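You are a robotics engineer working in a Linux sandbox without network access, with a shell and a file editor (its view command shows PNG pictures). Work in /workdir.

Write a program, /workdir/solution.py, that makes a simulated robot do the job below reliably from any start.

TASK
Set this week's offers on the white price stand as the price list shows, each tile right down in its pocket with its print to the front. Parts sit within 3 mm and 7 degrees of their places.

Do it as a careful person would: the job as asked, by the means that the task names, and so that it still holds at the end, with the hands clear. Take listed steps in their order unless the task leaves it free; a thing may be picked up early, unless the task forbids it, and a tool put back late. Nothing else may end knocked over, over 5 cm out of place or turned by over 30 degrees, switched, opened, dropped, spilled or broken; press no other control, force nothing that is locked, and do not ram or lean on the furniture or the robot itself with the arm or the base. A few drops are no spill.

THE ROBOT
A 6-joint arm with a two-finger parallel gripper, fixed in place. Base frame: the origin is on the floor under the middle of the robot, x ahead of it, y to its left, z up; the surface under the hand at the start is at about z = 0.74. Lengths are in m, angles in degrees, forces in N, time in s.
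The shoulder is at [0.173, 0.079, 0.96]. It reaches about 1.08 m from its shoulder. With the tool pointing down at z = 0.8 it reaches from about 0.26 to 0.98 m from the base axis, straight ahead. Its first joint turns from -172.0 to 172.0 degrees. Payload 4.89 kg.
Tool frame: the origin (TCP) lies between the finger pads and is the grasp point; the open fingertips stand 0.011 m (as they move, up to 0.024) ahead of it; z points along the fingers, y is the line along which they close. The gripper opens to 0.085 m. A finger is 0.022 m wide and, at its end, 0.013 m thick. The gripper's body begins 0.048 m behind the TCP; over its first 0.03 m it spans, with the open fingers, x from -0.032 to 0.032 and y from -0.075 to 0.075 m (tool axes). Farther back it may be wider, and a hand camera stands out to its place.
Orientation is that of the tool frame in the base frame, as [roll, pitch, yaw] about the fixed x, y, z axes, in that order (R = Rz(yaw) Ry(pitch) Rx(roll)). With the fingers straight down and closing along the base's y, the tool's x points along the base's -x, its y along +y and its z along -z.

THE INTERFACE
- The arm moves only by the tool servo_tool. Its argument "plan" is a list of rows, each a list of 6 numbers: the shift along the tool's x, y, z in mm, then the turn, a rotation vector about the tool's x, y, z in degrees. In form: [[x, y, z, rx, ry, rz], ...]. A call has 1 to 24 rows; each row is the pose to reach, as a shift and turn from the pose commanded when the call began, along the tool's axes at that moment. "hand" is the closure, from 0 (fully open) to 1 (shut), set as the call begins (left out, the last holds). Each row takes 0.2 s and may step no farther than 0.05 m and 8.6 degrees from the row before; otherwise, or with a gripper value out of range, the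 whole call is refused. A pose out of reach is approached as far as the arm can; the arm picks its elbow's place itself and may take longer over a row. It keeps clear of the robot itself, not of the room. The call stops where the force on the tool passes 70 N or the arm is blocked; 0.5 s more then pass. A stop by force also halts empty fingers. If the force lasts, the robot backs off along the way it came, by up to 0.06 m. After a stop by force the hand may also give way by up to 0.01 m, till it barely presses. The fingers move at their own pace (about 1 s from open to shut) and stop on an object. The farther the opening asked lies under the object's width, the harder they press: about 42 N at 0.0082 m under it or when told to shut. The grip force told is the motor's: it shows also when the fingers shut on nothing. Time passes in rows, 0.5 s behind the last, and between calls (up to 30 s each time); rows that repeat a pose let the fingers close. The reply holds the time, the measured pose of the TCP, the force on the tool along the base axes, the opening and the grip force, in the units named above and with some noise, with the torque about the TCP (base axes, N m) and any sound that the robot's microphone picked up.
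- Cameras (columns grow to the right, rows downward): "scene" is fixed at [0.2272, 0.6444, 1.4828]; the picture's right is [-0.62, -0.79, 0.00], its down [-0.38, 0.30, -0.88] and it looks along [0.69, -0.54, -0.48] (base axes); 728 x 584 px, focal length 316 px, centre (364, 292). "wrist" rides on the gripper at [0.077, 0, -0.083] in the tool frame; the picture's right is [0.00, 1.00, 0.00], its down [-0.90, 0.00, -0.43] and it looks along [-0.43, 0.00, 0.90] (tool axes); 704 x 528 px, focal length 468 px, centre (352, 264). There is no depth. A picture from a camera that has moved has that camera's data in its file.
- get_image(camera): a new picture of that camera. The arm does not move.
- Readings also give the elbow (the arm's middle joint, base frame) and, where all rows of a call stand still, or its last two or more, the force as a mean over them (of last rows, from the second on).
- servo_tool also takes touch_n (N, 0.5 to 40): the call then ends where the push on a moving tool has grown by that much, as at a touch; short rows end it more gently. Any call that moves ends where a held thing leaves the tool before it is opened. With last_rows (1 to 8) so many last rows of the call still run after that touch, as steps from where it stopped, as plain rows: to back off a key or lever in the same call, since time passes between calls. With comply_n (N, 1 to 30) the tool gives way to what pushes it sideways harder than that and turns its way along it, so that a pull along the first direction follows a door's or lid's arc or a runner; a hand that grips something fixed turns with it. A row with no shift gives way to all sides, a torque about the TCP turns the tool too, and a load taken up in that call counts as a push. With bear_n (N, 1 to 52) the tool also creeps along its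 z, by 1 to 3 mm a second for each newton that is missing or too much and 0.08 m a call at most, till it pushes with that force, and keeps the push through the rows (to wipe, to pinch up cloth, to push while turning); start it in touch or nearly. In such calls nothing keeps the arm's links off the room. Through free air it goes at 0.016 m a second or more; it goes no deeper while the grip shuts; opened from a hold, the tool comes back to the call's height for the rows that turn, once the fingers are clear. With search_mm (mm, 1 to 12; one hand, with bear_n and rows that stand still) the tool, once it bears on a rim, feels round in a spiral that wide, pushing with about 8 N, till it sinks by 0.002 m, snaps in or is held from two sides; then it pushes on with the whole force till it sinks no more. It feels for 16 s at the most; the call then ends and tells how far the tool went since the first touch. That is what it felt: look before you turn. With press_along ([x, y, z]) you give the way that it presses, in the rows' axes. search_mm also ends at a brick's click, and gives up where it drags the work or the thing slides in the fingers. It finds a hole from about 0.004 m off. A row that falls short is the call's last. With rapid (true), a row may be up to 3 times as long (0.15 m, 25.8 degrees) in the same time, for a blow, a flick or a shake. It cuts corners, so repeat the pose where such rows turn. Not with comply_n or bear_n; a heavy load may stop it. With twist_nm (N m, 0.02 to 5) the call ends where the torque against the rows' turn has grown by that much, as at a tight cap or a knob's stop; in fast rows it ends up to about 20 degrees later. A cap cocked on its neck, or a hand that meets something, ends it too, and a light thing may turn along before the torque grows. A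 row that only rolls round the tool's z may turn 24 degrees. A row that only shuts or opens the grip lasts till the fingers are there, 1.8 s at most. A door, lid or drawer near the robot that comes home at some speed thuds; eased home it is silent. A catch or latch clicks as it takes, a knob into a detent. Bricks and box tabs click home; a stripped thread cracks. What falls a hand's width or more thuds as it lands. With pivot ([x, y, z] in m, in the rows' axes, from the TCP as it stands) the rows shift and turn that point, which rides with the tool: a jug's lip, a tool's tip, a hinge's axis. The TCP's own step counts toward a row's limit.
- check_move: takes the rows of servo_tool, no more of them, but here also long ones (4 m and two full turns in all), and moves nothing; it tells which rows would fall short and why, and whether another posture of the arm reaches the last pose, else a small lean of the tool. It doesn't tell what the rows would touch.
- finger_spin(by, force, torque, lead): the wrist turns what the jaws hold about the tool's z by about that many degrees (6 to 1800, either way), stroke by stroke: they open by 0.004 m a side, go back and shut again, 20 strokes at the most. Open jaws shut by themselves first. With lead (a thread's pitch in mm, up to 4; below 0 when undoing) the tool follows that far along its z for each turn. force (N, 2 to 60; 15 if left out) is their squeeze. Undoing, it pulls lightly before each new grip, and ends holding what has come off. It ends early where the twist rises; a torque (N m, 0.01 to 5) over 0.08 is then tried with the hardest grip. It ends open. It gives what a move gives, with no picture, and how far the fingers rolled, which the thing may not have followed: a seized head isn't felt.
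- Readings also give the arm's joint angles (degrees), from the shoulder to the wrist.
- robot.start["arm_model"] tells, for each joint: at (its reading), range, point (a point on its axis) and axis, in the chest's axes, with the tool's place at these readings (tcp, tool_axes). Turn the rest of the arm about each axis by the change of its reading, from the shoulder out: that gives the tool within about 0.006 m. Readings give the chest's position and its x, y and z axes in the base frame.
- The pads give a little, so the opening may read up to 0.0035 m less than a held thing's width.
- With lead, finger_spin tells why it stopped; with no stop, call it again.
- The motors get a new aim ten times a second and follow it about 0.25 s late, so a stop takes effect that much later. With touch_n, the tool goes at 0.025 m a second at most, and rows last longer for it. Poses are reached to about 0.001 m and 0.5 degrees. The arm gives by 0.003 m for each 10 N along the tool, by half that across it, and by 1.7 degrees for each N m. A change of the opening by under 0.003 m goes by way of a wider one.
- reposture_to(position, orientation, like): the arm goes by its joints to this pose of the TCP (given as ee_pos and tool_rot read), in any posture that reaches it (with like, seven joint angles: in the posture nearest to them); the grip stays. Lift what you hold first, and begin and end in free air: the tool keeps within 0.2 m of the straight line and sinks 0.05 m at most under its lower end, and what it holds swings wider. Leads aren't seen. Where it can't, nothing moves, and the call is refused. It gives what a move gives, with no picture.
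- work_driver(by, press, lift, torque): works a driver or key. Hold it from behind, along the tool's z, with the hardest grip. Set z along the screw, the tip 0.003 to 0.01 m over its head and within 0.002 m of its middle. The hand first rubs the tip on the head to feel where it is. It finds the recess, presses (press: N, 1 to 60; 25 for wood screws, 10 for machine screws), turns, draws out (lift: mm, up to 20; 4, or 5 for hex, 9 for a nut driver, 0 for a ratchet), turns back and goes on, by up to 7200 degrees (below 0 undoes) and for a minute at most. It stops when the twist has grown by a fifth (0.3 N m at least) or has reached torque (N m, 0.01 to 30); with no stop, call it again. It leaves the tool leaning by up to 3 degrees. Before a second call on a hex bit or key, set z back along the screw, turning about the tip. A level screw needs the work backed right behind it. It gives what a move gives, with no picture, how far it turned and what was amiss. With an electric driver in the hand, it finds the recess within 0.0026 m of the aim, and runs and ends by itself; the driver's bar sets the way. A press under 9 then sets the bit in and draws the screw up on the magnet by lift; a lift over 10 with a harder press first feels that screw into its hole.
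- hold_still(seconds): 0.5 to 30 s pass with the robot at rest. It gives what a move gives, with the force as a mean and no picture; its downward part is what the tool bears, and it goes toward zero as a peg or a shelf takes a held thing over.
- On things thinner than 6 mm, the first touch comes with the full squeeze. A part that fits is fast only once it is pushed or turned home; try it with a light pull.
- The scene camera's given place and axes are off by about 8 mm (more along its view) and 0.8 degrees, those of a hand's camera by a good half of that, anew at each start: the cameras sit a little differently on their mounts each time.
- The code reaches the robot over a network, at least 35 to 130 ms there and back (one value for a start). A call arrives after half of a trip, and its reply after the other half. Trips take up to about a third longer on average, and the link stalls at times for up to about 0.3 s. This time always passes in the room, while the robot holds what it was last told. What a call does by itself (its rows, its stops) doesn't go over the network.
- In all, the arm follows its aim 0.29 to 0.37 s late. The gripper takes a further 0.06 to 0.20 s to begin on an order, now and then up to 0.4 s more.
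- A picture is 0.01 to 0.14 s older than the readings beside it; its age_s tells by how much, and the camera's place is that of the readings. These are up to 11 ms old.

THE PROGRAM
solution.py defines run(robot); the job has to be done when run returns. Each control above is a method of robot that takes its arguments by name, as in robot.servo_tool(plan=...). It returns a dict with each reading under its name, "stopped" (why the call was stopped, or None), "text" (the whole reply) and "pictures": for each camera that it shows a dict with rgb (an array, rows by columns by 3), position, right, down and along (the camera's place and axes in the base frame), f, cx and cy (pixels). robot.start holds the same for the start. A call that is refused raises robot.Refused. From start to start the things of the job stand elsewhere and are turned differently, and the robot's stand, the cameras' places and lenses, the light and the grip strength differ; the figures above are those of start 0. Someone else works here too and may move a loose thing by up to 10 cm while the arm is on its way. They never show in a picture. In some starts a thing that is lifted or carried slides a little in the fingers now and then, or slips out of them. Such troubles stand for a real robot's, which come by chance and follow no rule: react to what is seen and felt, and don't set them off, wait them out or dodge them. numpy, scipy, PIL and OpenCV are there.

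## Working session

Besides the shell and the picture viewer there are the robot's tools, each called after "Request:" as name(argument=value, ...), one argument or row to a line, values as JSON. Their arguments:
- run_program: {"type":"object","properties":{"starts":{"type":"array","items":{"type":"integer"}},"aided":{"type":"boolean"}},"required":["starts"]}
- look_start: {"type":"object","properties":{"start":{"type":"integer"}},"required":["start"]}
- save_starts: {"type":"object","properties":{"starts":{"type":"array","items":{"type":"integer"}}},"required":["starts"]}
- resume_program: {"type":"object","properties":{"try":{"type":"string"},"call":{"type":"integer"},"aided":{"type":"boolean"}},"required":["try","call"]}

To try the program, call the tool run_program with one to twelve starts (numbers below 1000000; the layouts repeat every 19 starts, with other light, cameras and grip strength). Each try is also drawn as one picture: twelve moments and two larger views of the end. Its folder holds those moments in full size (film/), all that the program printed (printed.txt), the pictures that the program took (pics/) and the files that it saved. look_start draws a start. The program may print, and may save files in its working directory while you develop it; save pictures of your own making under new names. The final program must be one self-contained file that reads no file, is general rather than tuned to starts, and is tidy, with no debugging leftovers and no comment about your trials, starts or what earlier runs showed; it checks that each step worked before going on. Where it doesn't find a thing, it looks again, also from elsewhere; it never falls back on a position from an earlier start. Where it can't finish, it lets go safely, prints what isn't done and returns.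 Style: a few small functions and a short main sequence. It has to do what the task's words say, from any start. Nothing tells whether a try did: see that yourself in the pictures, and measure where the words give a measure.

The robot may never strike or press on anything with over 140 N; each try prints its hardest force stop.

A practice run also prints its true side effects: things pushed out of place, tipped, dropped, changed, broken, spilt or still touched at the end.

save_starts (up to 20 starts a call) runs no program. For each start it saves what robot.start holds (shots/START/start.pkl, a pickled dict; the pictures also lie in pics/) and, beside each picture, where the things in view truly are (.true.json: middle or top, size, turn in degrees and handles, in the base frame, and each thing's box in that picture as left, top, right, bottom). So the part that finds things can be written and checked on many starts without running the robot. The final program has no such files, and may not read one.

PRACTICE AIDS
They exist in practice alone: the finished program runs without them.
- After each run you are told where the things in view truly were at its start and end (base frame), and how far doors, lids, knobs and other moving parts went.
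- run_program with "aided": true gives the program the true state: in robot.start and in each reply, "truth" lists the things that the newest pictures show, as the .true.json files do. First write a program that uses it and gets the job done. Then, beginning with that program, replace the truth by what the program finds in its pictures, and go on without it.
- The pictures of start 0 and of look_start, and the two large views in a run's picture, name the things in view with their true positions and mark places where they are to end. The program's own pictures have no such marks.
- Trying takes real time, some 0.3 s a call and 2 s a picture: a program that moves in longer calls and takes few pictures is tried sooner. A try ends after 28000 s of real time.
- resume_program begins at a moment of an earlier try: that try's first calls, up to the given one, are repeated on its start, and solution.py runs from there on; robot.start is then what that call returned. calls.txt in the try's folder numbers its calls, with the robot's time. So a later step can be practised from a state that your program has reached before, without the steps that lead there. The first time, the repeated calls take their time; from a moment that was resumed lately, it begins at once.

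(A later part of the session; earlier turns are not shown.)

```bash
cd /workdir; cp dev/main.py solution.py; sed -n 330,700p dev/main.py
```

```text
        slope, s = norm(profile[:, 2:] - profile[:, :-2], axis=2), s[2:-2]
        a, b, c = slope[:, :-2], slope[:, 1:-1], slope[:, 2:]
        peaks = np.sqrt(b) * ((b > a) & (b >= c) & (b > 3)) * np.exp(-0.5 * (s / radius) ** 2)
        best = np.arange(len(q)), peaks.argmax(1)
        shift = s[best[1]] + 0.25 * (a - c)[best] / np.minimum((a - 2 * b + c)[best], -1e-6)
        found = peaks[best] > 0
        return points[found], (q + n * shift[:, None])[found], n[found], len(q)


def fit(shots, shape, place, start, slack, radii, solids=()):
    """The numbers x that lay the shape at place(x) on the pictures' edges, and the share of it that fits."""
    def misses(x):
        pose = place(x)
        return np.concatenate([((shot.project(apply(pose, p)) - q) * n).sum(1) for shot, (p, q, n, _) in zip(shots, matches)])

    def costs(x):
        scaled = misses(x) * 4 / radius
        return np.r_[np.sign(scaled) * np.sqrt(np.log1p(scaled ** 2)) * radius / 4, x / slack]

    x = np.array(start, float)
    for radius in radii:
        matches = [shot.edges(place(x), shape, radius, solids) for shot in shots]
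        if len(misses(x)) < 15:
            return x, 0.0
        x = least_squares(costs, x, max_nfev=12).x
    return x, (abs(misses(x)) < 0.8).sum() / sum(match[3] for match in matches)


def fit_rack(rack, shots, guess, radii=(5, 3, 2)):
    def place(x):
        return guess @ frame((x[0], x[1], 0), (0, 0, x[2]))
    x, quality = fit(shots, rack.shape(), place, np.zeros(3), 100, radii)
    return place(x), quality


def fit_tile(tile, shots, guess, solids, radius):
    middle = frame((0, 0, tile.size[1] / 2))

    def place(x):
        return guess @ middle @ frame(x[:3], x[3:]) @ inv(middle)
    x, quality = fit(shots, tile.shape(), place, np.random.normal(0, radius / 4 - 1, 6), 1e4, (radius, 4, 2, 2), solids)
    return place(x), quality


def unit(patch):
    patch = np.ravel(patch) - np.mean(patch)
    return patch / (norm(patch) + 1e-9)


def likeness(tile, pose, shot, solids=()):
    """How well the picture shows the tile's print at this pose, from -1 to 1."""
    points = apply(pose, print_grid(tile.size)[::3, ::3].reshape(-1, 3))
    seen = shot.sees(points, [(pose, [tile_box(tile.size)]), *solids])
    faces = (np.log(face[..., 1].clip(0) + 10) for face in (tile.face, shot.face(pose, tile.size)))
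    a, b = ((cv2.GaussianBlur(face, (0, 0), 2.5) - cv2.GaussianBlur(face, (0, 0), 7))[::3, ::3].ravel() for face in faces)
    return unit(a[seen]) @ unit(b[seen]) if seen.mean() > 0.4 else 0


def edge_map(shots, corner, cells, cell, z):
    """Spectrum of the pictures' edge directions, mapped onto the level plane at height z."""
    grid = np.dstack([*(np.indices(cells) * cell + np.reshape(corner, (2, 1, 1))), np.full(cells, z)])
    total, count = 0, 1e-6
    for shot in shots:
        soft = np.sqrt(cv2.GaussianBlur(shot.rgb, (0, 0), 1))
        dx, dy = np.gradient(cv2.remap(soft, shot.project(grid).astype('f4'), None, cv2.INTER_LINEAR), axis=(0, 1))
        edge = ((dx + 1j * dy) ** 2).sum(2)
        seen = shot.sees(grid[::4, ::4].reshape(-1, 3)).reshape(cells[0] // 4, -1).repeat(4, 0).repeat(4, 1)
        total, count = total + seen * edge / (abs(edge) + 0.2), count + seen
    return fft.fft2(total / count)


def search_rack(rack, shots, table_z, corner=(250, -950), cells=(240, 480), cell=3.0):
    """The pose, anywhere on the table, at which the rack's level edges match best."""
    points, tangents, boxes = rack.shape()
    keep = (tangents[:, 2] == 0) & (first_hit((0, 0, 2000), points, [(frame(), boxes)]) > 1)
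    points, tangents, weights = points[keep], tangents[keep], 1 + 2 * abs(tangents[keep, 1])
    maps = {z: edge_map(shots, corner, cells, cell, table_z + z) for z in set(points[:, 2])}
    peaks = []
    for angle in range(0, 360, 3):
        turn = frame(turn=(0, 0, angle))
        at, t, score = np.rint(apply(turn, points) / cell).astype(int), apply(turn, tangents), 0
        for z, spectrum in maps.items():
            template, level = np.zeros(cells, 'c8'), points[:, 2] == z
            template[at[level, 0], at[level, 1]] = -(weights * (t[:, 0] + 1j * t[:, 1]) ** 2)[level]
            score = score + spectrum * fft.fft2(template).conj()
        score = fft.ifft2(score).real
        score = cv2.GaussianBlur(score, (0, 0), 0.7) - cv2.GaussianBlur(score, (0, 0), 3)
        x, y = np.array(np.unravel_index(score.argmax(), cells)) * cell + corner
        peaks.append((score.max(), frame((x, y, table_z)) @ turn))
    fits = []
    for score, guess in sorted(peaks, key=lambda peak: -peak[0])[:8]:
        nearest = min(shots, key=lambda shot: norm(shot.project(guess[:3, 3]) - shot.centre))
        pose, quality = fit_rack(rack, [nearest], guess)
        fits.append((score * (quality + 0.3), pose))
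    return max(fits, key=lambda f: f[0])[1]


# The arm

class Arm:
    """Keeps track of the commanded pose, of the camera's mount and of the tile in the fingers."""

    def __init__(self, robot):
        self.robot, self.state = robot, robot.start
        self.aim = self.pose
        self.mount = self.given_mount = inv(self.pose) @ camera_frame(robot.start['pictures']['wrist'])
        self.tile = self.hold = self.width = self.origin = None

    @property
    def pose(self):
        pose = frame(np.array(self.state['ee_pos']) * 1000)
        pose[:3, :3] = Rotation.from_euler('xyz', self.state['tool_rot'], degrees=True).as_matrix()
        return pose

    @property
    def opening(self):
        return self.state['gripper_width'] * 1000

    def aloft(self, pose):
        """The pose at a height where the hand and the held tile clear the racks."""
        reach = norm(apply(self.hold, self.tile.shape()[0]), axis=1).max() if self.tile else 0
        return raised(pose, CLEAR_Z + max(65, reach) - pose[2, 3])

    def way_to(self, goal):
        """The shift and turn to the goal, the long way round where the wrist would meet its stop."""
        way = offset(self.aim, goal)
        if abs(wrist_angle(goal) - wrist_angle(self.aim) - way[5]) > 180:
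            way[3:] *= 1 - 360 / norm(way[3:])
        return way

    def reaches(self, goal):
        reply = self.robot.check_move(plan=np.outer(np.arange(1, 7) / 6, self.way_to(goal)).tolist())
        return 'every row is in reach' in reply['text']

    def move(self, goal, step=35, **options):
        """Goes straight to the goal; tells whether it got there without a stop."""
        while True:
            way = self.way_to(goal)
            count = int(max(norm(way[:3]) / step, norm(way[3:]) / 8)) + 1
            rows = [way * k / count for k in range(1, count + 1)][:23]
            self.state = self.robot.servo_tool(plan=[row.tolist() for row in rows + rows[-1:]], **options)
            done = rows[-1]
            if self.state['stopped']:
                done = done * np.clip(offset(self.aim, self.pose) @ done / (done @ done + 1e-9), 0, 1)
            self.aim = self.aim @ frame(done[:3], done[3:])
            lag = offset(self.aim, self.pose)
            if norm(lag[:3]) > 8 or norm(lag[3:]) > 2 or 'measured one' in self.state['text']:
                self.aim = self.pose
            if self.tile and self.opening < self.width - 4:
                self.tile.spot, self.tile = self.pose[:3, 3], None
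                raise Trouble('it is not in the fingers')
            if count <= 23 or self.state['stopped']:
                return not self.state['stopped']

    def ease(self, goal):
        """Comes down slowly on the goal, taking the arm's steady offset out of the commanded pose."""
        for height, step in ((6, 5), (0, 2.5)):
            if not self.move(raised(goal, height), step=step, touch_n=4):
                raise Trouble('something was in the way')
            self.aim[:3, 3] += 0.4 * (self.pose - self.aim)[:3, 3]

    def rise(self):
        """Goes straight up to travel height and points the tool down."""
        self.move(self.aloft(self.aim))
        if lean(self.aim) > 2:
            self.move(plumb(self.aim))

    def hover(self, pose):
        """Travels with the tool pointing down, and then leans it as at the pose below."""
        for goal in self.aloft(plumb(pose)), self.aloft(pose):
            if not near(self.aim, goal, 10, 2):
                self.move(goal)

    def grip(self, opening):
        self.state = self.robot.servo_tool(plan=[[0] * 6] * 2, hand=1 - opening / 85)

    def view(self, target, distance, heading, tilt=0):
        """The pose at which the camera looks at the target."""
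        pose = downward((0, 0, 0), heading, tilt)
        pose[:3, 3] = target - apply(pose @ self.mount, (0, 0, distance))
        return pose

    def look(self, view):
        self.move(view)
        picture = self.robot.get_image(camera='wrist')['pictures']['wrist']
        tool = camera_frame(picture) @ inv(self.given_mount)
        blinds = [(tool, finger_boxes(self.opening))]
        if self.tile:
            width, height = self.tile.size
            blinds.append((tool @ self.hold, [((-width / 2 - 2, -6, -10), (width / 2 + 2, 6, height + 2))]))
        return Shot(picture, tool, self.mount, blinds)

    def look_at_front(self, rack):
        middle = apply(rack.pose, (0, 0, 20 * rack.steps + 20))
        return self.look(self.view(middle, 260 + 25 * rack.steps, bearing(rack.pose[:, 0]) - 90, 20))

    def surveys(self):
        """Sweeps of pictures over the table, each from other places."""
        for x, shift, z in ((530, 0, 1135), (450, 130, 1180), (580, -130, 1180)):
            stops = sorted((-550, -220, 110), reverse=bool(self.aim[1, 3] > -220))
            yield [self.look(downward((x, y + shift, z), 180, -10)) for y in stops]


# Finding the racks

def calibrate(arm, scene):
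    """Fits the stand's pose and the camera's mount to pictures from all round."""
    stand, views = scene.stand, ((350, 180, 15), (350, 230, 0), (310, 160, -20), (350, 110, 0), (350, 50, 0))
    shots = [arm.look(arm.view(apply(stand.pose, (0, 0, 90)), *view)) for view in views]

    def place(x):
        for shot in shots:
            shot.mount = arm.given_mount @ frame(x[:3], x[3:6])
        return stand.pose @ frame(x[6:9], (0, 0, x[9]))
    x, quality = fit(shots, stand.shape(), place, np.zeros(10), 100, (24, 24, 14, 14, 10, 6, 4, 2, 2))
    if quality > 0.8:
        stand.pose, arm.mount = place(x), shots[0].mount
        scene.white = shots[0].colour_along(stand.pose, 120, 85, FIRST_RISE + 3 * RISE)
    return quality > 0.8


def find_stand(arm, scene):
    """Searches the table for the stand; gives the pictures in which it was found."""
    for shots in arm.surveys():
        scene.stand.pose = search_rack(scene.stand, shots, TABLE_Z)
        if calibrate(arm, scene):
            for shot in shots:
                shot.mount = arm.mount
            return shots
    raise Trouble('the stand was not found')


def find_rack(arm, rack, table_z, first=None):
    """Searches the table for the rack and confirms it with a picture from its front."""
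    sweeps = arm.surveys()
    while shots := first or next(sweeps, None):
        first, rack.pose = None, search_rack(rack, shots, table_z)
        arm.move(raised(arm.aloft(downward(rack.pose[:3, 3], 180)), 30))
        shot = arm.look_at_front(rack)
        rack.pose, quality = fit_rack(rack, [shot], rack.pose)
        if quality > 0.6:
            return shot
    raise Trouble(f'the {rack.name} was not found')


def track(arm, rack, pocket):
    """Goes over a pocket and measures its rack from there; searches for the rack if it has been moved."""
    for least in (0.5 if arm.tile else 0.65, 0.45, 0.4):
        shot = arm.look(arm.aloft(rack.seat(pocket) @ top_grasp(pocket[2])))
        pose, quality = fit_rack(rack, [shot], rack.pose)
        if quality > least:
            rack.pose = pose
            return rack.seat(pocket)
        find_rack(arm, rack, rack.pose[2, 3])
    raise Trouble(f'the {rack.name} could not be measured')


def find_tiles(arm, scene):
    """Finds the stand and the two holders; gives the tiles that stand in these."""
    shots, tiles = find_stand(arm, scene), []
    for rack in scene.holders:
        shot = find_rack(arm, rack, scene.stand.pose[2, 3], shots)
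        tiles += [Tile(rack, pocket, shot) for pocket in rack.pockets]
    return tiles


# Reading the list

def hsv(rgb):
    return cv2.cvtColor(np.float32(rgb).reshape(-1, 1, 3), cv2.COLOR_RGB2HSV).reshape(np.shape(rgb))


def hue_gap(a, b):
    return abs(wrap(hsv(a)[..., 0] - hsv(b)[..., 0]))


def glyphs(patch):
    """The tall dark marks of a patch from left to right, each as a unit vector."""
    light = patch[..., :2].mean(2)
    _, labels, boxes, _ = cv2.connectedComponentsWithStats(np.uint8(light < 0.62 * np.percentile(light, 70)))
    marks = []
    for label in 1 + np.argsort(boxes[1:, 0]):
        x, y, w, h, _ = boxes[label]
        if 0.5 < h / len(patch) < 0.97 and w > 0.25 * h:
            mark = cv2.resize(np.float32(labels[y:y + h, x:x + w] == label), (20, 28), interpolation=cv2.INTER_AREA)
            marks.append(unit(cv2.GaussianBlur(mark, (0, 0), 1)))
    return marks


def list_lines(shot, yellow):
    """The list's lines from the bottom up: the colour behind the name, the price's digits, its cell's corners."""
    rgb = np.ascontiguousarray(shot.rgb[::-1, ::-1])
    cells = (hue_gap(rgb, yellow) < 12) & (hsv(rgb)[..., 1] > 0.45) & (rgb.max(2) > 60)
    lines = []
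    for contour in cv2.findContours(np.uint8(cells), cv2.RETR_EXTERNAL, cv2.CHAIN_APPROX_SIMPLE)[0]:
        hull = cv2.convexHull(contour)
        quad = cv2.approxPolyDP(hull, 0.02 * cv2.arcLength(hull, True), True)[:, 0]
        if len(quad) == 4 and cv2.contourArea(contour) > max(2000, 0.85 * cv2.contourArea(hull)):
            quad = np.float32(sorted(quad, key=lambda p: np.arctan2(*(p - quad.mean(0))[::-1])))
            square = np.float32([(330, 0), (630, 0), (630, 100), (330, 100)])
            line = cv2.warpPerspective(rgb, cv2.getPerspectiveTransform(quad, square), (630, 100))
            if len(marks := glyphs(line[2:-2, 335:-5])) > 1:
                lines.append((np.median(line[8:-8, 50:290], axis=(0, 1)), marks, np.array(rgb.shape[1::-1]) - 1 - quad))
    return sorted(lines, key=lambda line: line[2][0, 1])


def assign(lines, tiles, stand):
    """Gives each listed tile its pocket on the stand; gives these tiles, or none if the list doesn't match."""
    digits, plates, headers = ([tile for tile in tiles if tile.size == size] for size in (DIGIT, PLATE, HEADER))
    slots = [sorted(p for p in stand.pockets if p[0] == step) for step in range(stand.steps)]
    if [1 + len(marks) for _, marks, _ in lines] != [len(row) for row in slots[:-1]]:
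        return []
    unlike = np.array([[1 - max((mark @ other for other in glyphs(tile.face)), default=0) for tile in digits]
                       for _, marks, _ in lines for mark in marks])
    gaps = np.array([[hue_gap(colour, tile.colour) for tile in plates] for colour, _, _ in lines])
    by_digit, by_plate = linear_sum_assignment(unlike), linear_sum_assignment(gaps)
    if unlike[by_digit].max() > 0.2 or gaps[by_plate].max() > 35:
        return []
    chosen = [digits[i] for i in by_digit[1]] + headers + [plates[i] for i in by_plate[1]]
    for tile, pocket in zip(chosen, [p for row in slots for p in row[1:]] + slots[-1] + [row[0] for row in slots[:-1]]):
        tile.goal = pocket
    return chosen


def board_solid(shot, corners, table_z):
    """The room that the list's board takes, from the lower corners of its lowest price cell."""
    rays = shot.unproject(corners) - shot.eye
    right, left = shot.eye + rays * (table_z + 95.5 - shot.eye[2]) / rays[:, 2:]
    return frame(left, (0, 0, bearing(right - left))) @ frame(turn=(-35.6, 0, 0)), [((-225, -15, -120), (210, 40, 310))]


def read_list(arm, tiles, scene):
    """The tiles that the list asks for, in the order in which the hand has room for them."""
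    yellow = np.median([tile.colour for tile in tiles if tile.size == DIGIT], 0)
    for x, y in ((900, -400), (850, -250), (850, -550), (950, -100), (950, -400), (900, 150)):
        shot = arm.look(arm.view((x, y, 950), 560, 180, 30))
        lines = list_lines(shot, yellow)
        if chosen := assign(lines, tiles, scene.stand):
            scene.price_list = board_solid(shot, lines[0][2][2:], scene.stand.pose[2, 3])
            return chosen
    raise Trouble('the price list could not be read')


# Moving a tile

def take(arm, tile, pose, grasp, width, scene):
    """Grasps the tile that is at pose, with the tool at grasp in the tile's frame, and lifts it."""
    goal = pose @ grasp
    roomy = [play for play in (7, 10) if clearance(goal[None], hand_boxes(width + play), scene.solids()) > 1.5]
    arm.grip(width + max(roomy, default=PLAY))
    arm.hover(goal @ frame((0, 0, -30)))
    arm.ease(goal @ frame((0, 0, -30)))
    if not arm.move(goal, step=3, touch_n=3) and norm(offset(arm.pose, goal)[:3]) > 3:
        raise Trouble('the fingers met something on the way down')
    arm.grip(0)
    x, _, z = offset(arm.pose, goal)[:3]
    arm.tile, arm.width, arm.hold, arm.origin = tile, width, frame((x, 0, z)) @ inv(grasp), pose
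    if arm.opening > width + 2:
        release(arm)
        raise Trouble('the fingers did not close on it squarely')
    arm.move(raised(goal, POCKET_DEPTH + 6), step=7)
    arm.rise()


def release(arm):
    """Opens the fingers a little if they hold a tile, and draws them back."""
    if arm.tile:
        arm.tile.spot, arm.tile = arm.pose[:3, 3], None
        arm.grip(arm.width + PLAY)
    arm.move(arm.aim @ frame((0, 0, -30)), step=5)
    arm.rise()
```

```bash
cd /workdir; sed -n 700,1012p dev/main.py; cat dev/wrap.py dev/mk.sh
```

```text
    arm.rise()


def set_down(arm, pose):
    """Lowers the held tile towards a pose until it rests on something."""
    goal = pose @ inv(arm.hold)
    arm.hover(goal)
    if arm.move(raised(goal, 25), step=5, touch_n=4):
        arm.move(raised(goal, -10), step=1.3, touch_n=5)


def let_go(arm):
    """Puts a held tile back where it was taken, and takes the hand away."""
    with suppress(Trouble):
        if arm.tile:
            arm.rise()
            set_down(arm, arm.origin)
    release(arm)


def pick(arm, tile, scene):
    seat = track(arm, tile.rack, tile.pocket)
    tile.leave()
    take(arm, tile, seat, top_grasp(tile.size), THICK, scene)


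def feel_in(arm, seat, stance):
    """Lowers the held tile to the floor of a pocket."""
    def at(x, y, z):
        return seat @ frame((x, y, z)) @ stance @ inv(arm.hold)

    def height():
        return offset(seat, arm.pose @ arm.hold @ inv(stance))[2]

    arm.hover(at(0, -5, 0))
    for attempt, (x, y) in enumerate(SHIFTS):
        # Resting on the pocket's front lip levels the tile and shows how far it has slid in the fingers.
        arm.ease(at(0, -5, POCKET_DEPTH + (3 if attempt else 18)))
        if arm.move(at(0, -5, POCKET_DEPTH - 8), step=1.3, touch_n=12):
            raise Trouble('the pocket was not felt')
        arm.hold = inv(arm.pose) @ raised(arm.pose @ arm.hold, POCKET_DEPTH - height())
        arm.move(at(0, -5, POCKET_DEPTH + 8))
        arm.ease(at(x, y, POCKET_DEPTH + 2.5))
        arm.move(at(x, y, -3), step=1.3, touch_n=9)
        if height() < 2:
            return
        arm.move(at(x, y, POCKET_DEPTH + 8), step=7)
    raise Trouble('it did not go into the pocket')


def place(arm, rack, pocket, stance):
    """Puts the held tile into a pocket, or lays it across, with the tile at stance in the pocket's frame."""
    tile, seat = arm.tile, track(arm, rack, pocket)
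    if abs(stance[2, 1]) > 0.5:
        set_down(arm, seat @ stance)
    else:
        feel_in(arm, seat, stance)
    release(arm)
    if pocket == tile.goal and np.allclose(stance, frame()):
        tile.enter(rack, pocket)


# Finding a loose tile

def witness(shot, tile, scene):
    """A function that tells for points in space whether the picture shows the tile's colour there, or 0 if it can't."""
    colours = hsv((cv2.GaussianBlur(shot.rgb, (0, 0), 1)[::2, ::2] / scene.white) ** 2.2)
    own = hsv((tile.colour / scene.white) ** 2.2)[0]
    match = abs(wrap(colours[..., 0] - own)) < min(18, abs(wrap(own - WOOD_HUE)) / 3)
    match &= (colours[..., 1] > 0.35) & (colours[..., 2] > 0.01)
    rays = shot.unproject(2 * np.argwhere(np.ones_like(match))[:, ::-1])
    free, others = (first_hit(shot.eye, rays, solids).reshape(match.shape)
                    for solids in (scene.solids() + shot.blinds, scene.coloured()))
    free[[0, -1]] = free[:, [0, -1]] = 0
    verdict = np.where(match, 0, -0.7)
    patches = np.uint8(ndimage.binary_opening(match & np.isinf(others), np.ones((2, 2))))
    for contour in cv2.findContours(patches, cv2.RETR_EXTERNAL, cv2.CHAIN_APPROX_SIMPLE)[0]:
        cv2.fillConvexPoly(verdict, cv2.convexHull(contour), 1)

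    def vote(points):
        u, v = np.clip(np.rint(shot.project(points) / 2), 0, np.array(match.shape[::-1]) - 1).astype(int).T
        return (verdict[v, u] * (apply(inv(shot.tool @ shot.mount), points)[..., 2].T < free[v, u])).T
    return vote


def likeliest(tile, votes, spot):
    """The point round the spot at which the most pictures agree on the tile's colour, and how well they do."""
    grid = np.mgrid[-200:200:4, -200:200:4, 0:220:4].T + (spot[0], spot[1], TABLE_Z)
    score = ndimage.gaussian_filter(np.maximum(sum(vote(grid) for vote in votes) - 1, 0), tile.size[0] / 20)
    score *= np.exp(-(norm((grid - spot)[..., :2], axis=-1) / 200) ** 2)
    return grid.reshape(-1, 3)[score.argmax()], score.max()


def pose_by_colour(tile, shots, votes, spot):
    """A pose near the spot at which the tile covers much of its colour in the pictures."""
    half = np.array([tile.size[0], THICK, tile.size[1]]) / 2
    lattice = np.mgrid[-1:1:14j, -1:1:2j, -1:1:14j].reshape(3, -1) * (half[:, None] - 0.5)

    def cost(x):
        turns = Rotation.from_rotvec(x[3:].T, degrees=True).as_matrix()
        points = (turns @ lattice).swapaxes(1, 2) + spot + x[:3].T[:, None]
        return -sum(vote(points).mean(1) * (abs((shot.eye - spot) @ turns) @ (1 / half)) for shot, vote in zip(shots, votes))
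    bounds = [(-half.max() - 5, half.max() + 5)] * 3 + [(-120, 120)] * 3
    x = differential_evolution(cost, bounds, strategy='rand1bin', maxiter=150, popsize=12, mutation=(0.3, 0.7),
                               recombination=0.9, polish=False, vectorized=True, updating='deferred').x
    return frame(spot + x[:3], x[3:]) @ frame((0, 0, -half[2]))


def fit_loose(tile, shots, spot, scene):
    """The pose round the spot that fits the pictures best, and the share of the tile's edges that it fits."""
    votes, solids = [witness(shot, tile, scene) for shot in shots], scene.solids()
    guesses = [rack.seat(pocket) @ frame(shift, (-tilt, 0, 0)) for rack, pocket in scene.vacant(tile.size)
               for shift, tilt in (((0, 0, 0), 0), ((0, -2.5, 12), 39), ((0, -2.5, 14), 47))
               if norm((rack.seat(pocket)[:3, 3] - spot)[:2]) < 70]
    point, score = likeliest(tile, votes, spot)
    if score > 0.2:
        guesses += [pose_by_colour(tile, shots, votes, point) for _ in range(4)]
    fits = [fit_tile(tile, shots, guess, solids, radius) for guess in guesses for radius in (4, 6, 8)]
    return max(fits, key=lambda f: f[1], default=(None, 0))


def look_round(arm, spot, scene):
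    """Pictures of a spot from all sides where the hand has room."""
    views = np.array([arm.view((*spot[:2], np.clip(spot[2], 810, 900)), 350, bearing(spot) + heading, tilt)
                      for heading, tilt in ((28, 15), (98, 10), (163, -25), (163, 15), (228, 10), (298, 15))])
    return [arm.look(view) for view in views[clearance(views, hand_boxes(85), [scene.price_list]) > 30]]


def right_way_round(tile, pose, shots, solids):
    """The pose turned over so that the print matches, and whether any print was seen. A near plumb tile is made plumb."""
    middle, tilt = frame((0, 0, tile.size[1] / 2)), np.degrees(pose[2, 1])
    flips = [pose @ middle @ frame(turn=turn) for turn in [(0, 0, 0), *np.eye(3) * 180]]
    scores = [max(likeness(tile, flip @ inv(middle), shot, solids) for shot in shots) for flip in flips]
    best = flips[np.argmax(scores)]
    if abs(tilt) < 5:
        best = best @ frame(turn=np.degrees(best[2, 1]) * np.cross(best[2, :3], (0, 1, 0)))
    return best @ inv(middle), max(scores) > 0.65


def locate(arm, tile, scene):
    """Looks for a loose tile, first where it was lost; gives its pose and whether its print could be seen."""
    arm.grip(85)
    for spot in [(*tile.spot[:2], 830)] + [(x, y, TABLE_Z) for x in (450, 700) for y in (-550, -250, 50)]:
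        for _ in range(2):
            shots = look_round(arm, np.array(spot), scene)
            pose, quality = fit_loose(tile, shots, np.array(spot), scene)
            if quality < 0.3:
                break
            spot = apply(pose, (0, 0, tile.size[1] / 2))
            if quality > 0.7:
                tile.spot = spot
                return right_way_round(tile, pose, shots, scene.solids())
    raise Stuck('it was not found')


# Picking up a loose tile

def pinches(tile, axis, count=30000):
    """Random grasps that close along one of the tile's axes, as tool poses in its frame, with the area pinched."""
    low, high = np.array(tile_box(tile.size))
    tip, along = fingertip((high - low)[axis]), np.eye(3)[axis]
    y, z = along * np.random.choice((-1, 1), (count, 1)), np.cross(along, np.random.normal(size=(count, 3)))
    z /= norm(z, axis=1, keepdims=True)
    on_tile = np.where(along, (low + high) / 2, np.random.uniform(low, high, (count, 3)))
    on_pad = np.random.uniform((-10, 0, tip - 12), (10, 0, tip), (count, 3))
    grasps = np.tile(frame(), (count, 1, 1))
    grasps[:, :3, :3] = np.dstack([np.cross(y, z), y, z])
    grasps[:, :3, 3] = on_tile - np.einsum('nij,nj->ni', grasps[:, :3, :3], on_pad)
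    pad = (grasps @ np.mgrid[-10:11:2, :1, tip - 29:tip:2, 1:2].reshape(4, -1))[:, :3].swapaxes(1, 2)
    return grasps, 4 * ((pad > low) & (pad < high)).all(2).sum(1)


def comfort(poses, opening, solids):
    """How well the arm and the hand fit at each pose, from 0 (not at all) to 1."""
    ends, score = forearm(poses), np.maximum(1 - (lean(poses) / 65) ** 2, 0)
    score *= (abs(wrist_angle(poses)) < 150) & (norm(ends[:, :3, 3] - SHOULDER, axis=1) < REACH)
    for frames, boxes in (poses, hand_boxes(opening)), (ends, [((-65, -65, -65), (65, 195, 65))]):
        gaps = np.maximum(clearance(frames[score > 0], boxes, solids) - 0.3, 0)
        score[score > 0] *= gaps / (gaps + 1.5)
    return score


def stops(tile, known, scene):
    """Where a loose tile can be put, with the number of grasps it needs from there: its pocket, or a free top step."""
    if known and tile.goal not in scene.stand.filled:
        yield 0, scene.stand, tile.goal, frame()
    for (rack, pocket), facing in product(scene.vacant(HEADER), (0, 180)):
        def stance(middle, turn):
            return frame(middle, (0, 0, facing)) @ frame(turn=turn) @ frame((0, 0, -tile.size[1] / 2))
        for roll in (-1, 0, 1, 2):
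            yield 1 + known * abs(roll), rack, pocket, stance((0, 0, tile.size[1 - roll % 2] / 2), (0, 90 * roll, 0))
        for pitch in (-90, 90):
            yield 3.5, rack, pocket, stance((0, TREAD / 2 - POCKET_BACK, POCKET_DEPTH + THICK / 2), (pitch, 0, 0))


def plans(tile, pose, known, scene):
    """Ways to grasp a loose tile and put it at a better stop, the best first."""
    solids, ways, found = scene.solids(), list(stops(tile, known, scene)), []
    now = min([left for left, rack, pocket, stance in ways if near(rack.seat(pocket) @ stance, pose, 10, 15)], default=9)
    for axis, width in enumerate((tile.size[0], THICK, tile.size[1])):
        if width > 75:
            continue
        grasps, area = pinches(tile, axis)
        lever = norm(grasps[:, :3, 3] - (0, 0, tile.size[1] / 2), axis=1)
        score = np.maximum(area - 24, 0) / (area + 200) * np.exp(-(lever / 70) ** 2) * comfort(pose @ grasps, width + PLAY, solids)
        score[score > 0] *= clearance(grasps[score > 0], hand_boxes(width + PLAY)[4:], [(frame(), [tile_box(tile.size)])]) > 1
        best = np.argsort(-score)[:3000]
        for left, rack, pocket, stance in ways:
            if left < max(now, 1):
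                total = 0.25 ** left * score[best] * comfort(rack.seat(pocket) @ stance @ grasps[best], width + PLAY, solids)
                found += [(total[i], grasps[best[i]], width, rack, pocket, stance) for i in np.argsort(-total)[:3] if total[i]]
    return [plan[1:] for plan in sorted(found, key=lambda plan: -plan[0])]


def drag_of(tile, pose, scene):
    """Points to press on a tile and the way to draw them: over its foot if it leans, else out into the open."""
    side = np.sign(pose[2, 1]) * THICK / 2
    corners = apply(pose, [(x * tile.size[0] / 2, side, z * tile.size[1]) for x, z in product((-1, 1), (0, 1))])
    middle, (high, top) = corners.mean(0), corners[np.argsort(corners[:, 2])[2:]]
    if top[2] > middle[2] + 6:
        slope = top + high - 2 * middle
        return np.linspace(high, top, 9)[1:-1], np.array([0, 0, norm(slope)]) - slope
    ways = [apply(frame(turn=(0, 0, angle)), (35, 0, 0)) for angle in range(0, 360, 10)]
    close, far = (clearance(np.array([frame(k * way) @ pose for way in ways]), [tile_box(tile.size)], scene.solids()[1:])
                  for k in (1, 3))
    return np.vstack([middle, (corners + middle) / 2]), ways[np.argmax(far + 20 * np.minimum(close, 3))]


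def nudge(arm, tile, pose, scene):
    """Drags a tile that the hand can't grasp where it is with the shut fingertips."""
    points, way = drag_of(tile, pose, scene)
    along = frame(turn=(0, 0, bearing(way))) @ frame(turn=(0, -np.degrees(np.arcsin(way[2] / norm(way))), 0))
    options = list(product(points, ((0, 0), (0, 30), (0, -30), (30, 0), (-30, 0)), range(0, 360, 30)))
    starts = np.array([frame(point) @ along @ frame(turn=(*tilt, 0)) @ downward((8, 0, fingertip(0)), heading)
                       for point, tilt, heading in options])
    scores = comfort(starts, 0, scene.solids()) * comfort(frame(way) @ starts, 0, scene.solids())
    scores *= [0.1 if any(tilt) else 1 for _, tilt, _ in options]
    start = starts[scores.argmax()]
    if norm(way) < 8 or not scores.any() or not arm.reaches(start):
        raise Stuck('the hand has no room to pick it up')
    press = -along[:3, 2]
    arm.grip(0)
    arm.hover(frame(-15 * press) @ start)
    arm.ease(frame(-15 * press) @ start)
    arm.move(frame(5 * press) @ start, step=1.3, touch_n=2)
    arm.move(frame(way) @ arm.aim, step=1.7, bear_n=4, press_along=(press @ start[:3, :3]).tolist())
    arm.aim = arm.pose
    release(arm)


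def recover(arm, tile, scene):
    """Finds a loose tile and brings it to its pocket, or one step nearer to that."""
    pose, known = locate(arm, tile, scene)
    arm.rise()
    for rack, pocket in scene.vacant(tile.size):
        if known and near(rack.seat(pocket), pose, 2, 4):
            return tile.enter(rack, pocket)
    for grasp, width, rack, pocket, stance in plans(tile, pose, known, scene):
        if arm.reaches(pose @ grasp) and arm.reaches(rack.seat(pocket) @ stance @ grasp):
            take(arm, tile, pose, grasp, width, scene)
            return place(arm, rack, pocket, stance)
    nudge(arm, tile, pose, scene)


# The job

def set_tile(arm, tile, scene):
    """Brings a tile to its pocket from wherever it is."""
    for _ in range(10):
        if tile.pocket == tile.goal:
            return
        try:
            if tile.rack:
                pick(arm, tile, scene)
                place(arm, scene.stand, tile.goal, frame())
            else:
                recover(arm, tile, scene)
        except Trouble as trouble:
            print(f'Trouble with {tile}: {trouble}.')
            let_go(arm)
            if isinstance(trouble, Stuck):
                return


def inspect(arm, tiles, stand):
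    """Looks at the stand from the front; gives the tiles that don't show their print in their place."""
    arm.grip(85)
    shot = arm.look_at_front(stand)
    pose, _ = fit_rack(stand, [shot], stand.pose)
    for tile in tiles:
        seats = [pose @ frame(stand.foot(tile.goal), (tilt, 0, 0)) for tilt in (-2, 0, 2)]
        if tile.pocket == tile.goal and max(likeness(tile, seat, shot) for seat in seats) < 0.65:
            tile.leave()
    arm.rise()
    return [tile for tile in tiles if tile.pocket != tile.goal]


def run(robot):
    arm, scene = Arm(robot), Scene()
    try:
        arm.move(raised(arm.aim, 80))
        tiles = undone = read_list(arm, find_tiles(arm, scene), scene)
        for _ in range(2):
            for tile in undone:
                set_tile(arm, tile, scene)
            undone = inspect(arm, tiles, scene.stand)
            if not undone:
                break
        for tile in undone:
            print(f'Not done: {tile} is not in its pocket.')
    except (Trouble, robot.Refused) as trouble:
        print(f'The offers are not set: {trouble}.')
        let_go(arm)


import pickle, time, traceback, random
OUT, LOG, SC, DROP = [], [], [], [0.0]
def say(*a):
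    OUT.append(' '.join(str(np.round(x, 2)) if isinstance(x, (np.ndarray, float)) else str(x) for x in a))
_print = print
def print(*a):
    say('PRINT', *a, 'call', SPY[0].n); _print(*a)
SPY = []
class Spy:
    def __init__(self, robot): self.r, self.start, self.Refused, self.n = robot, robot.start, robot.Refused, 0; SPY.append(self)
    def __getattr__(self, k):
        def call(**kw):
            self.n += 1
            r = getattr(self.r, k)(**kw)
            if k == 'get_image': self.last = r
            elif k == 'check_move': r['text'] == 'every row is in reach' or say('  check', r['text'][:300])
            elif r.get('stopped') and 'as much as was asked' not in r['stopped']: say('  stop', self.n, r['stopped'][:90], np.array(r['force']))
            return r
        return call
_look = Arm.look
def look(self, view):
    s = _look(self, view); r = self.robot.last; p = dict(r['pictures']['wrist']); sc = SC[0]
    LOG.append(dict(picture=p, tool=s.tool, mount=s.mount, opening=self.opening, truth={t['name']: t for t in r.get('truth', [])}, hold=self.hold if self.tile else None, call=self.robot.n,
                    racks=[(k.pose, set(k.filled)) for k in sc.racks], white=sc.white, price_list=sc.price_list))
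    return s
Arm.look = look
_Scene = Scene
def Scene():
    SC.append(_Scene()); return SC[0]
def traced(name, show):
    f = globals()[name]
    def g(*a, **k):
        t0 = time.time(); r = f(*a, **k)
        t = show(a, r)
        if t is not None: say(' ', name, len(LOG) - 1, *t, f'({time.time() - t0:.0f}s)' if time.time() - t0 > 5 else '')
        return r
    globals()[name] = g
def nearest(p):
    T = {k: v for l in LOG[-6:] for k, v in l['truth'].items()}
    if not T: return ''
    n = min(T, key=lambda n: norm(np.array(T[n]['centre']) * 1000 - p)); return f"{n} {np.round(np.array(T[n]['centre']) * 1000 - p, 1)} tilt {T[n].get('tilt')}"
def _fl(a, r):
    LOG[-1]['loose'] = dict(n=len(a[1]), spot=a[2], pose=r[0], q=r[1], tile={k: getattr(a[0], k) for k in ('size', 'goal', 'face', 'colour')})
    return (a[2], 'q', float(r[1])) + (() if r[0] is None else (offset(a[3].stand.pose, r[0]), nearest(apply(r[0], (0, 0, a[0].size[1] / 2)))))
traced('fit_rack', lambda a, r: (a[0].name[:5], offset(a[2], r[0])[[0, 1, 5]], float(r[1])) if a[1][0].tool[2, 3] < 1125 else None)
traced('fit_loose', _fl)
traced('likeliest', lambda a, r: (r[0], float(r[1])))
traced('locate', lambda a, r: (offset(a[2].stand.pose, r[0]), r[1]))
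LK = []
def _lk(a, r):
    if len(a) == 3: LK.append(float(r))
    if len(LK) == 3: m = max(LK); LK.clear(); return a[0].size[0], m
traced('likeness', _lk)
traced('plans', lambda a, r: (len(r),) + ((r[0][1], 'lean', int(lean(a[1] @ r[0][0])), int(lean(r[0][2].seat(r[0][3]) @ r[0][4] @ r[0][0])), r[0][2].name, r[0][3][:2], offset(frame(), r[0][4]).round()) if r else ()))
traced('calibrate', lambda a, r: (r, offset(a[0].given_mount, a[0].mount)))
traced('board_solid', lambda a, r: (offset(frame(), r[0]), (lambda t: t and offset(r[0], frame(np.array(t['centre']) * 1000, (0, 0, t['yaw'])) @ frame((9, -86.5, -117.5), (-35.6, 0, 0))))(LOG[-1]['truth'].get('price list'))))
traced('search_rack', lambda a, r: (a[0].name, r[:3, 3]))
traced('drag_of', lambda a, r: (r[1],))
traced('nudge', lambda a, r: ('done',))
traced('take', lambda a, r: (a[1], 'opening', a[0].opening))
_move = Arm.move
FEEL, FUSE = [], [-1]
def move(self, goal, step=35, **o):
    if self.tile:
        FUSE[0] -= 1
        if FUSE[0] == 0:
            w, f = self.way_to(goal), random.random(); _move(self, self.aim @ frame(w[:3] * f, w[3:] * f), step, **o)
            t, self.tile = self.tile, None; say('DROP', t, self.pose[:3, 3])
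            _move(self, self.aim @ frame(w[:3] * .1 * (1 - f)), step, hand=1 - (self.width + 4.5) / 85); _move(self, raised(self.aim, 25)); self.grip(0); self.tile = t
            return _move(self, self.aim)
    r = _move(self, goal, step, **o)
    if FEEL and o.get('touch_n', 0) > 8:
        say('   ', 'LIP' if o['touch_n'] > 10 else 'PUSH', self.tile.size[0], r, offset(FEEL[0], self.pose @ self.hold @ inv(FEEL[1])), 'call', self.robot.n)
    return r
Arm.move = move
_take = take
def take(*a):
    FUSE[0] = random.choice((2, 3, 3, 3, 5, 5)) if random.random() < DROP[0] * (1 if a[1].size == DIGIT else 2) * (not hasattr(a[1], 'had')) else -1
    a[1].had = 1
    return _take(*a)
_feel = feel_in
def feel_in(arm, seat, stance):
    FEEL[:] = [seat, stance]
    try: return _feel(arm, seat, stance)
    finally: FEEL[:] = []
_run = run
def run(robot):
    np.set_printoptions(suppress=True, linewidth=200)
    random.seed(int(robot.start['pictures']['wrist']['rgb'].sum()))
    try: _run(Spy(robot))
    finally:
        open('out.txt', 'w').write('\n'.join(OUT))
        for r in LOG: r['picture']['rgb'] = cv2.imencode('.png', r['picture']['rgb'])[1]
        pickle.dump(LOG, open('log.pkl', 'wb'))
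#!/bin/sh
# usage: mk.sh [drop rate]
cd /workdir/dev; cat main.py wrap.py > ../solution.py; echo "DROP[0] = ${1:-0}" >> ../solution.py
```

Request:
run_program(
  starts=[31,32],
)

```text
start 31: the program ran to its end; ended at 662 s after 286 calls; force stops 0; side effects: none; picture: runs/023_start31/film.png
truly, at the start (base frame, m): price stand middle [0.526, -0.268, 0.816], turned -85.0 degrees; six cans nameplate middle [0.53, 0.081, 0.822], turned -68.0 degrees; number one tile middle [0.506, -0.537, 0.822], turned -84.0 degrees; number two tile middle [0.47, -0.676, 0.78], turned -84.0 degrees; number nine tile middle [0.501, -0.492, 0.822], turned -84.0 degrees; mint water nameplate middle [0.483, 0.062, 0.78], turned -68.0 degrees; number three tile middle [0.456, -0.542, 0.78], turned -84.0 degrees; number eight tile middle [0.51, -0.582, 0.822], turned -84.0 degrees; green tea nameplate middle [0.571, -0.021, 0.822], turned -68.0 degrees; number four tile middle [0.515, -0.627, 0.822], turned -84.0 degrees; number five tile middle [0.465, -0.632, 0.78], turned -84.0 degrees; offer header middle [0.597, 0.049, 0.869], turned -68.0 degrees; jasmine tea nameplate middle [0.525, -0.04, 0.78], turned -68.0 degrees; name holder middle [0.561, 0.034, 0.795], turned -68.0 degrees
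truly, at the end (base frame, m): price stand middle [0.526, -0.268, 0.816], turned -85.0 degrees; six cans nameplate middle [0.433, -0.189, 0.78], turned -85.0 degrees; number one tile middle [0.44, -0.267, 0.78], turned -85.0 degrees; number two tile middle [0.442, -0.308, 0.78], turned -85.0 degrees; number nine tile middle [0.448, -0.364, 0.78], turned -85.0 degrees; mint water nameplate middle [0.483, -0.184, 0.822], turned -85.0 degrees; number three tile middle [0.493, -0.304, 0.822], turned -85.0 degrees; number eight tile middle [0.498, -0.36, 0.822], turned -85.0 degrees; green tea nameplate middle [0.532, -0.181, 0.864], turned -85.0 degrees; number four tile middle [0.543, -0.3, 0.864], turned -85.0 degrees; number five tile middle [0.547, -0.356, 0.864], turned -85.0 degrees; offer header middle [0.59, -0.262, 0.911], turned -85.0 degrees; number seven tile middle [0.451, -0.498, 0.78], turned -84.0 degrees; jasmine tea nameplate middle [0.525, -0.04, 0.78], turned -68.0 degrees; number zero tile middle [0.46, -0.587, 0.78], turned -84.0 degrees; digit holder middle [0.496, -0.583, 0.774], turned -84.0 degrees

start 32: the program ran to its end; ended at 667 s after 294 calls; force stops 0; side effects: none; picture: runs/023_start32/film.png
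truly, at the start (base frame, m): price stand middle [0.562, -0.224, 0.816], turned -155.0 degrees; six cans nameplate middle [0.512, 0.123, 0.822], turned -84.0 degrees; number one tile middle [0.504, -0.492, 0.822], turned -63.0 degrees; number two tile middle [0.521, -0.635, 0.78], turned -63.0 degrees; number nine tile middle [0.483, -0.452, 0.822], turned -63.0 degrees; mint water nameplate middle [0.462, 0.118, 0.78], turned -84.0 degrees; number three tile middle [0.459, -0.515, 0.78], turned -63.0 degrees; number eight tile middle [0.524, -0.533, 0.822], turned -63.0 degrees; green tea nameplate middle [0.523, 0.014, 0.822], turned -84.0 degrees; number four tile middle [0.545, -0.573, 0.822], turned -63.0 degrees; number five tile middle [0.5, -0.595, 0.78], turned -63.0 degrees; offer header middle [0.567, 0.073, 0.869], turned -84.0 degrees; number seven tile middle [0.439, -0.475, 0.78], turned -63.0 degrees; number zero tile middle [0.48, -0.555, 0.78], turned -63.0 degrees; digit holder middle [0.512, -0.539, 0.774], turned -63.0 degrees; number six tile middle [0.565, -0.613, 0.822], turned -63.0 degrees
truly, at the end (base frame, m): price stand middle [0.562, -0.224, 0.816], turned -155.0 degrees; six cans nameplate middle [0.602, -0.109, 0.78], turned -155.0 degrees; number one tile middle [0.532, -0.142, 0.78], turned -154.0 degrees; number two tile middle [0.494, -0.16, 0.78], turned -154.0 degrees; number nine tile middle [0.443, -0.184, 0.78], turned -154.0 degrees; mint water nameplate middle [0.624, -0.154, 0.822], turned -155.0 degrees; number three tile middle [0.516, -0.206, 0.822], turned -155.0 degrees; number eight tile middle [0.465, -0.23, 0.822], turned -154.0 degrees; green tea nameplate middle [0.645, -0.199, 0.864], turned -155.0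 degrees; number four tile middle [0.537, -0.251, 0.864], turned -155.0 degrees; number five tile middle [0.486, -0.275, 0.864], turned -155.0 degrees; offer header middle [0.589, -0.281, 0.911], turned -155.0 degrees; jasmine tea nameplate middle [0.473, 0.009, 0.78], turned -84.0 degrees; name holder middle [0.529, 0.07, 0.795], turned -84.0 degrees
```

View /workdir/runs/023_start31/film.png

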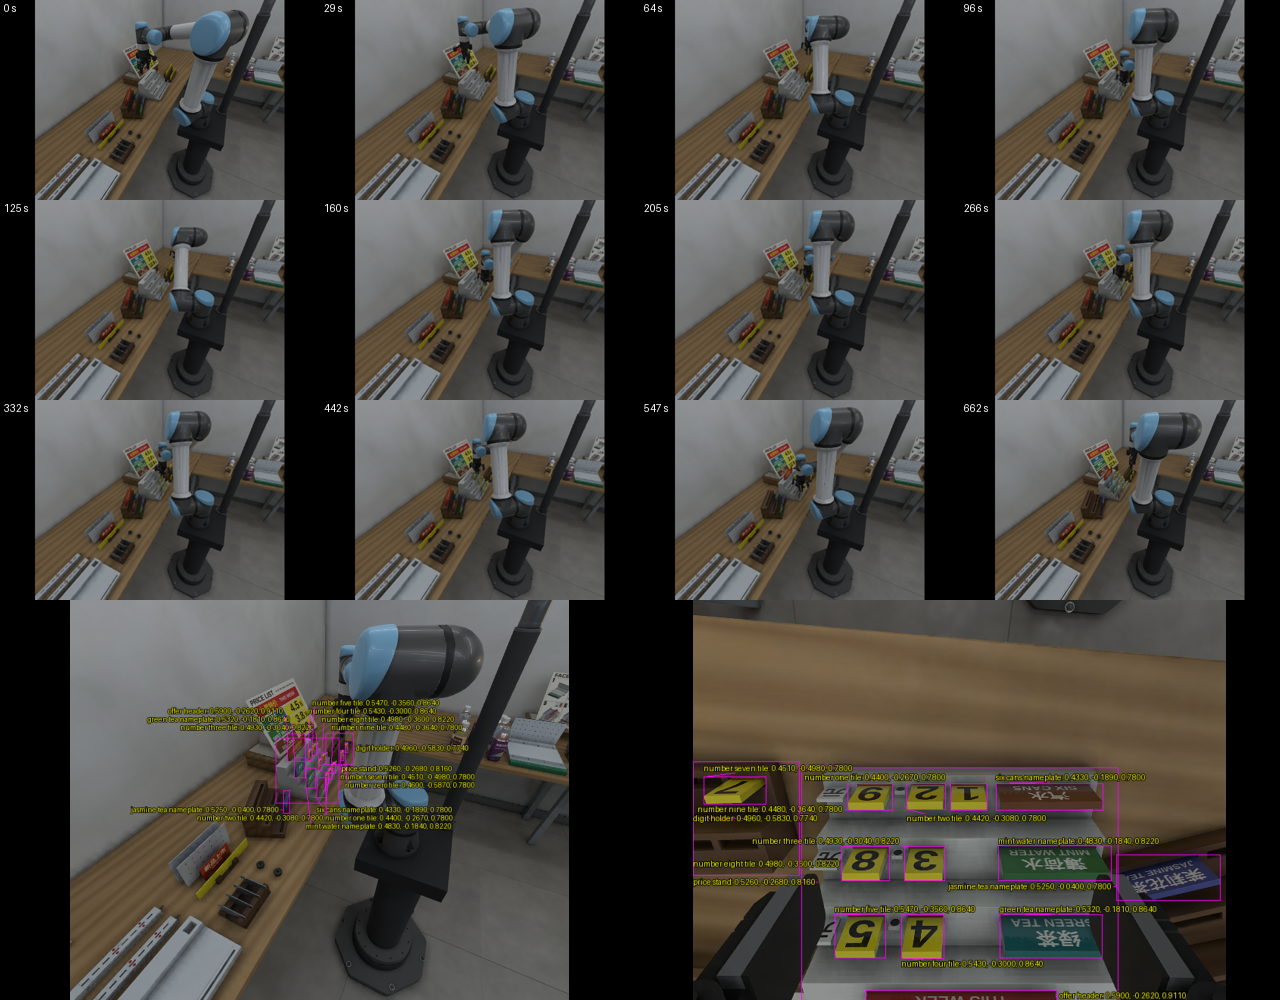

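```bash
cd /workdir; ls runs/023_start31 runs/023_start32; cat runs/023_start3*/printed.txt; cat summ.py
```

```text
runs/023_start31:
calls.txt
film
film.png
pics
printed.txt
solution.py

runs/023_start32:
calls.txt
film
film.png
pics
printed.txt
solution.py
import json,pickle
for s in range(19):
    t=json.load(open(f'shots/{s}/pics/000_scene.true.json'))['things']
    t2=json.load(open(f'shots/{s}/pics/000_wrist.true.json'))['things']
    d={x['name']:x for x in t+t2}
    st=pickle.load(open(f'shots/{s}/start.pkl','rb'))
    print('---',s,st['ee_pos'],st['tool_rot'],st['pictures']['scene']['position'],st['pictures']['scene']['f'],st['pictures']['wrist']['f'],st['pictures']['wrist']['rgb'].shape)
    for n in sorted(d):
        x=d[n]
        if 'number' in n and s>2: continue
        print('   ',n,x['centre'],x['size'],x['yaw'])
print({k:v for k,v in st.items() if k!='pictures'})
```

```bash
cd /workdir; sh dev/mk.sh 0; cat dev/rs.py dev/ld.py dev/logs.py dev/t25.py
```

```text
import sys,glob,re
for d in sorted(glob.glob(f'/workdir/runs/{sys.argv[1]}*')):
    print('==',d.split('/')[-1]);line=''
    for l in open(d+'/out.txt').read().split('\n'):
        w=l.split()
        if not w: continue
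        if w[0]=='DROP': print(line);line='D '+w[2][:5]+w[5]+w[6]
        elif w[0]=='PRINT':
            m=l.split(': ')[-1]
            if 'not in the fingers' in m: line+=' lost@'+w[-1]
            else: line+=' !!'+m
        elif w[0]=='fit_loose':
            m=re.search(r'q ([\d.]+) *(\[.*?\])?(.*?)(\[(.*?)\] tilt (\d+))? *(\(.*)?$',l);q=m.group(1)
            p=[round(float(x)) for x in m.group(2)[1:-1].split()][:3] if m.group(2) else ''
            line+=f' | #{w[1]} q{q} {p}'+(f' t{m.group(6)} e{max(abs(float(x)) for x in m.group(5).split()):.1f}' if m.group(5) else '')
        elif w[0]=='locate': line+='' if 'True' in l else ' ?'
        elif w[0]=='plans': line+=' NOPLAN' if w[2]=='0' else f" w{w[3][:-2]} {w[5]}>{w[6]} "+('top' if '0)' in l.split('[')[0] else 'goal')+('' if '[0. 0. 0. 0. 0. 0.]' in l else re.sub(r'[ .]+',' ',l[l.index('['):l.index(']')+1]))
        elif w[0]=='nudge': line+=' nudged'
        elif w[0]=='check': line+=' UNREACH'
        elif w[0]=='stop' and 'left the' not in l and 'no longer' not in l: line+=' STOP('+' '.join(w[1:8])+')'
        elif w[0] in('PUSH','LIP'):
            z=float(l.split('[')[1].split()[2])
            line+=(f' lip{z-14:+.1f}' if abs(z-14)>1.2 else '') if w[0]=='LIP' else (' ok' if z<2 else f' F{z:.0f}')
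        elif w[0]=='likeness' and float(w[3])<.85: line+=' like'+w[3]
    print(line)
import os; os.environ['OMP_NUM_THREADS']='1';os.environ['OPENBLAS_NUM_THREADS']='1'
from logs import *
import time, multiprocessing as mp
cv2.setNumThreads(0)
def case(L,i):
    r=L[i];d=r['loose'];sc=Scene();sc.stand,*sc.holders=sc.racks=racks(r);sc.white,sc.price_list=r['white'],r['price_list']
    tile=Tile.__new__(Tile);tile.__dict__.update(d['tile'])
    return sc,tile,d,[shot(x) for x in L[i-d['n']+1:i+1]]
import pickle,glob,sys
sys.path.insert(0,'/workdir/dev')
from main import *
from mont import mont
np.set_printoptions(precision=2,suppress=True,linewidth=180)
def load(run):
    L=pickle.load(open(glob.glob(f'/workdir/runs/{run}*')[0]+'/log.pkl','rb'))
    for r in L: r['picture']['rgb']=cv2.imdecode(r['picture']['rgb'],1)
    return L
def shot(r): return Shot(r['picture'],r['tool'],r['mount'],[(r['tool'],finger_boxes(r['opening']))])
def racks(r):
    R=make_racks()
    for k,(p,f) in zip(R,r['racks']): k.pose,k.filled=p,f
    return R
if __name__=='__main__':
    L=load(sys.argv[1]);I=[int(a) for a in sys.argv[2].split(',')]
    mont([L[i]['picture']['rgb'] for i in I],'/workdir/pics/a.png',int(sys.argv[3]),int(sys.argv[4]),I,1.15)
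from ld import *
import main
class A:
    def __getattr__(s,k):
        def f(*a,**kw):
            if k=='hover': print('     nudge lean',lean(a[0]).round(),end=' ')
            return True
        return f
    aim=pose=np.eye(4);tile=None
def go(a):
    run,i=a;L=load(run);sc,tile,d,shots=case(L,i)
    pose,known=right_way_round(tile,d['pose'],shots,sc.solids());out=f'{run} {i} {pose[2,1]:.3f} {d["pose"][2,1]:.3f} {known}'
    for _ in range(5):
        F=plans(tile,pose,known,sc)
        if not F:
            pts,way=drag_of(tile,pose,sc)
            try: nudge(A(),tile,pose,sc)
            except Stuck: out+=' STUCK';break
            out+=f' | drag {apply(inv(sc.stand.pose),sc.stand.pose[:3,3]+way).round()}'
            if way[2]: break
            pose=frame(way)@pose;continue
        g,w,rack,pocket,st=F[0]
        done=pocket==tile.goal and np.allclose(st,frame())
        out+=f" | w{w:.0f} {lean(pose@g):.0f}>{lean(rack.seat(pocket)@st@g):.0f} {'goal' if done else 'flat' if abs(st[2,1])>.5 else 'up%.0f'%st[2,2]}"
        if done: break
        pose,known=rack.seat(pocket)@st,known or st[2,1]<.5
    return out
print('\n'.join(mp.Pool(2).map(go,[('022_start8',19),('022_start8',88),('022_start8',97),('022_start8',130),('021_start0',55),('022_start13',69)],1)))
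```

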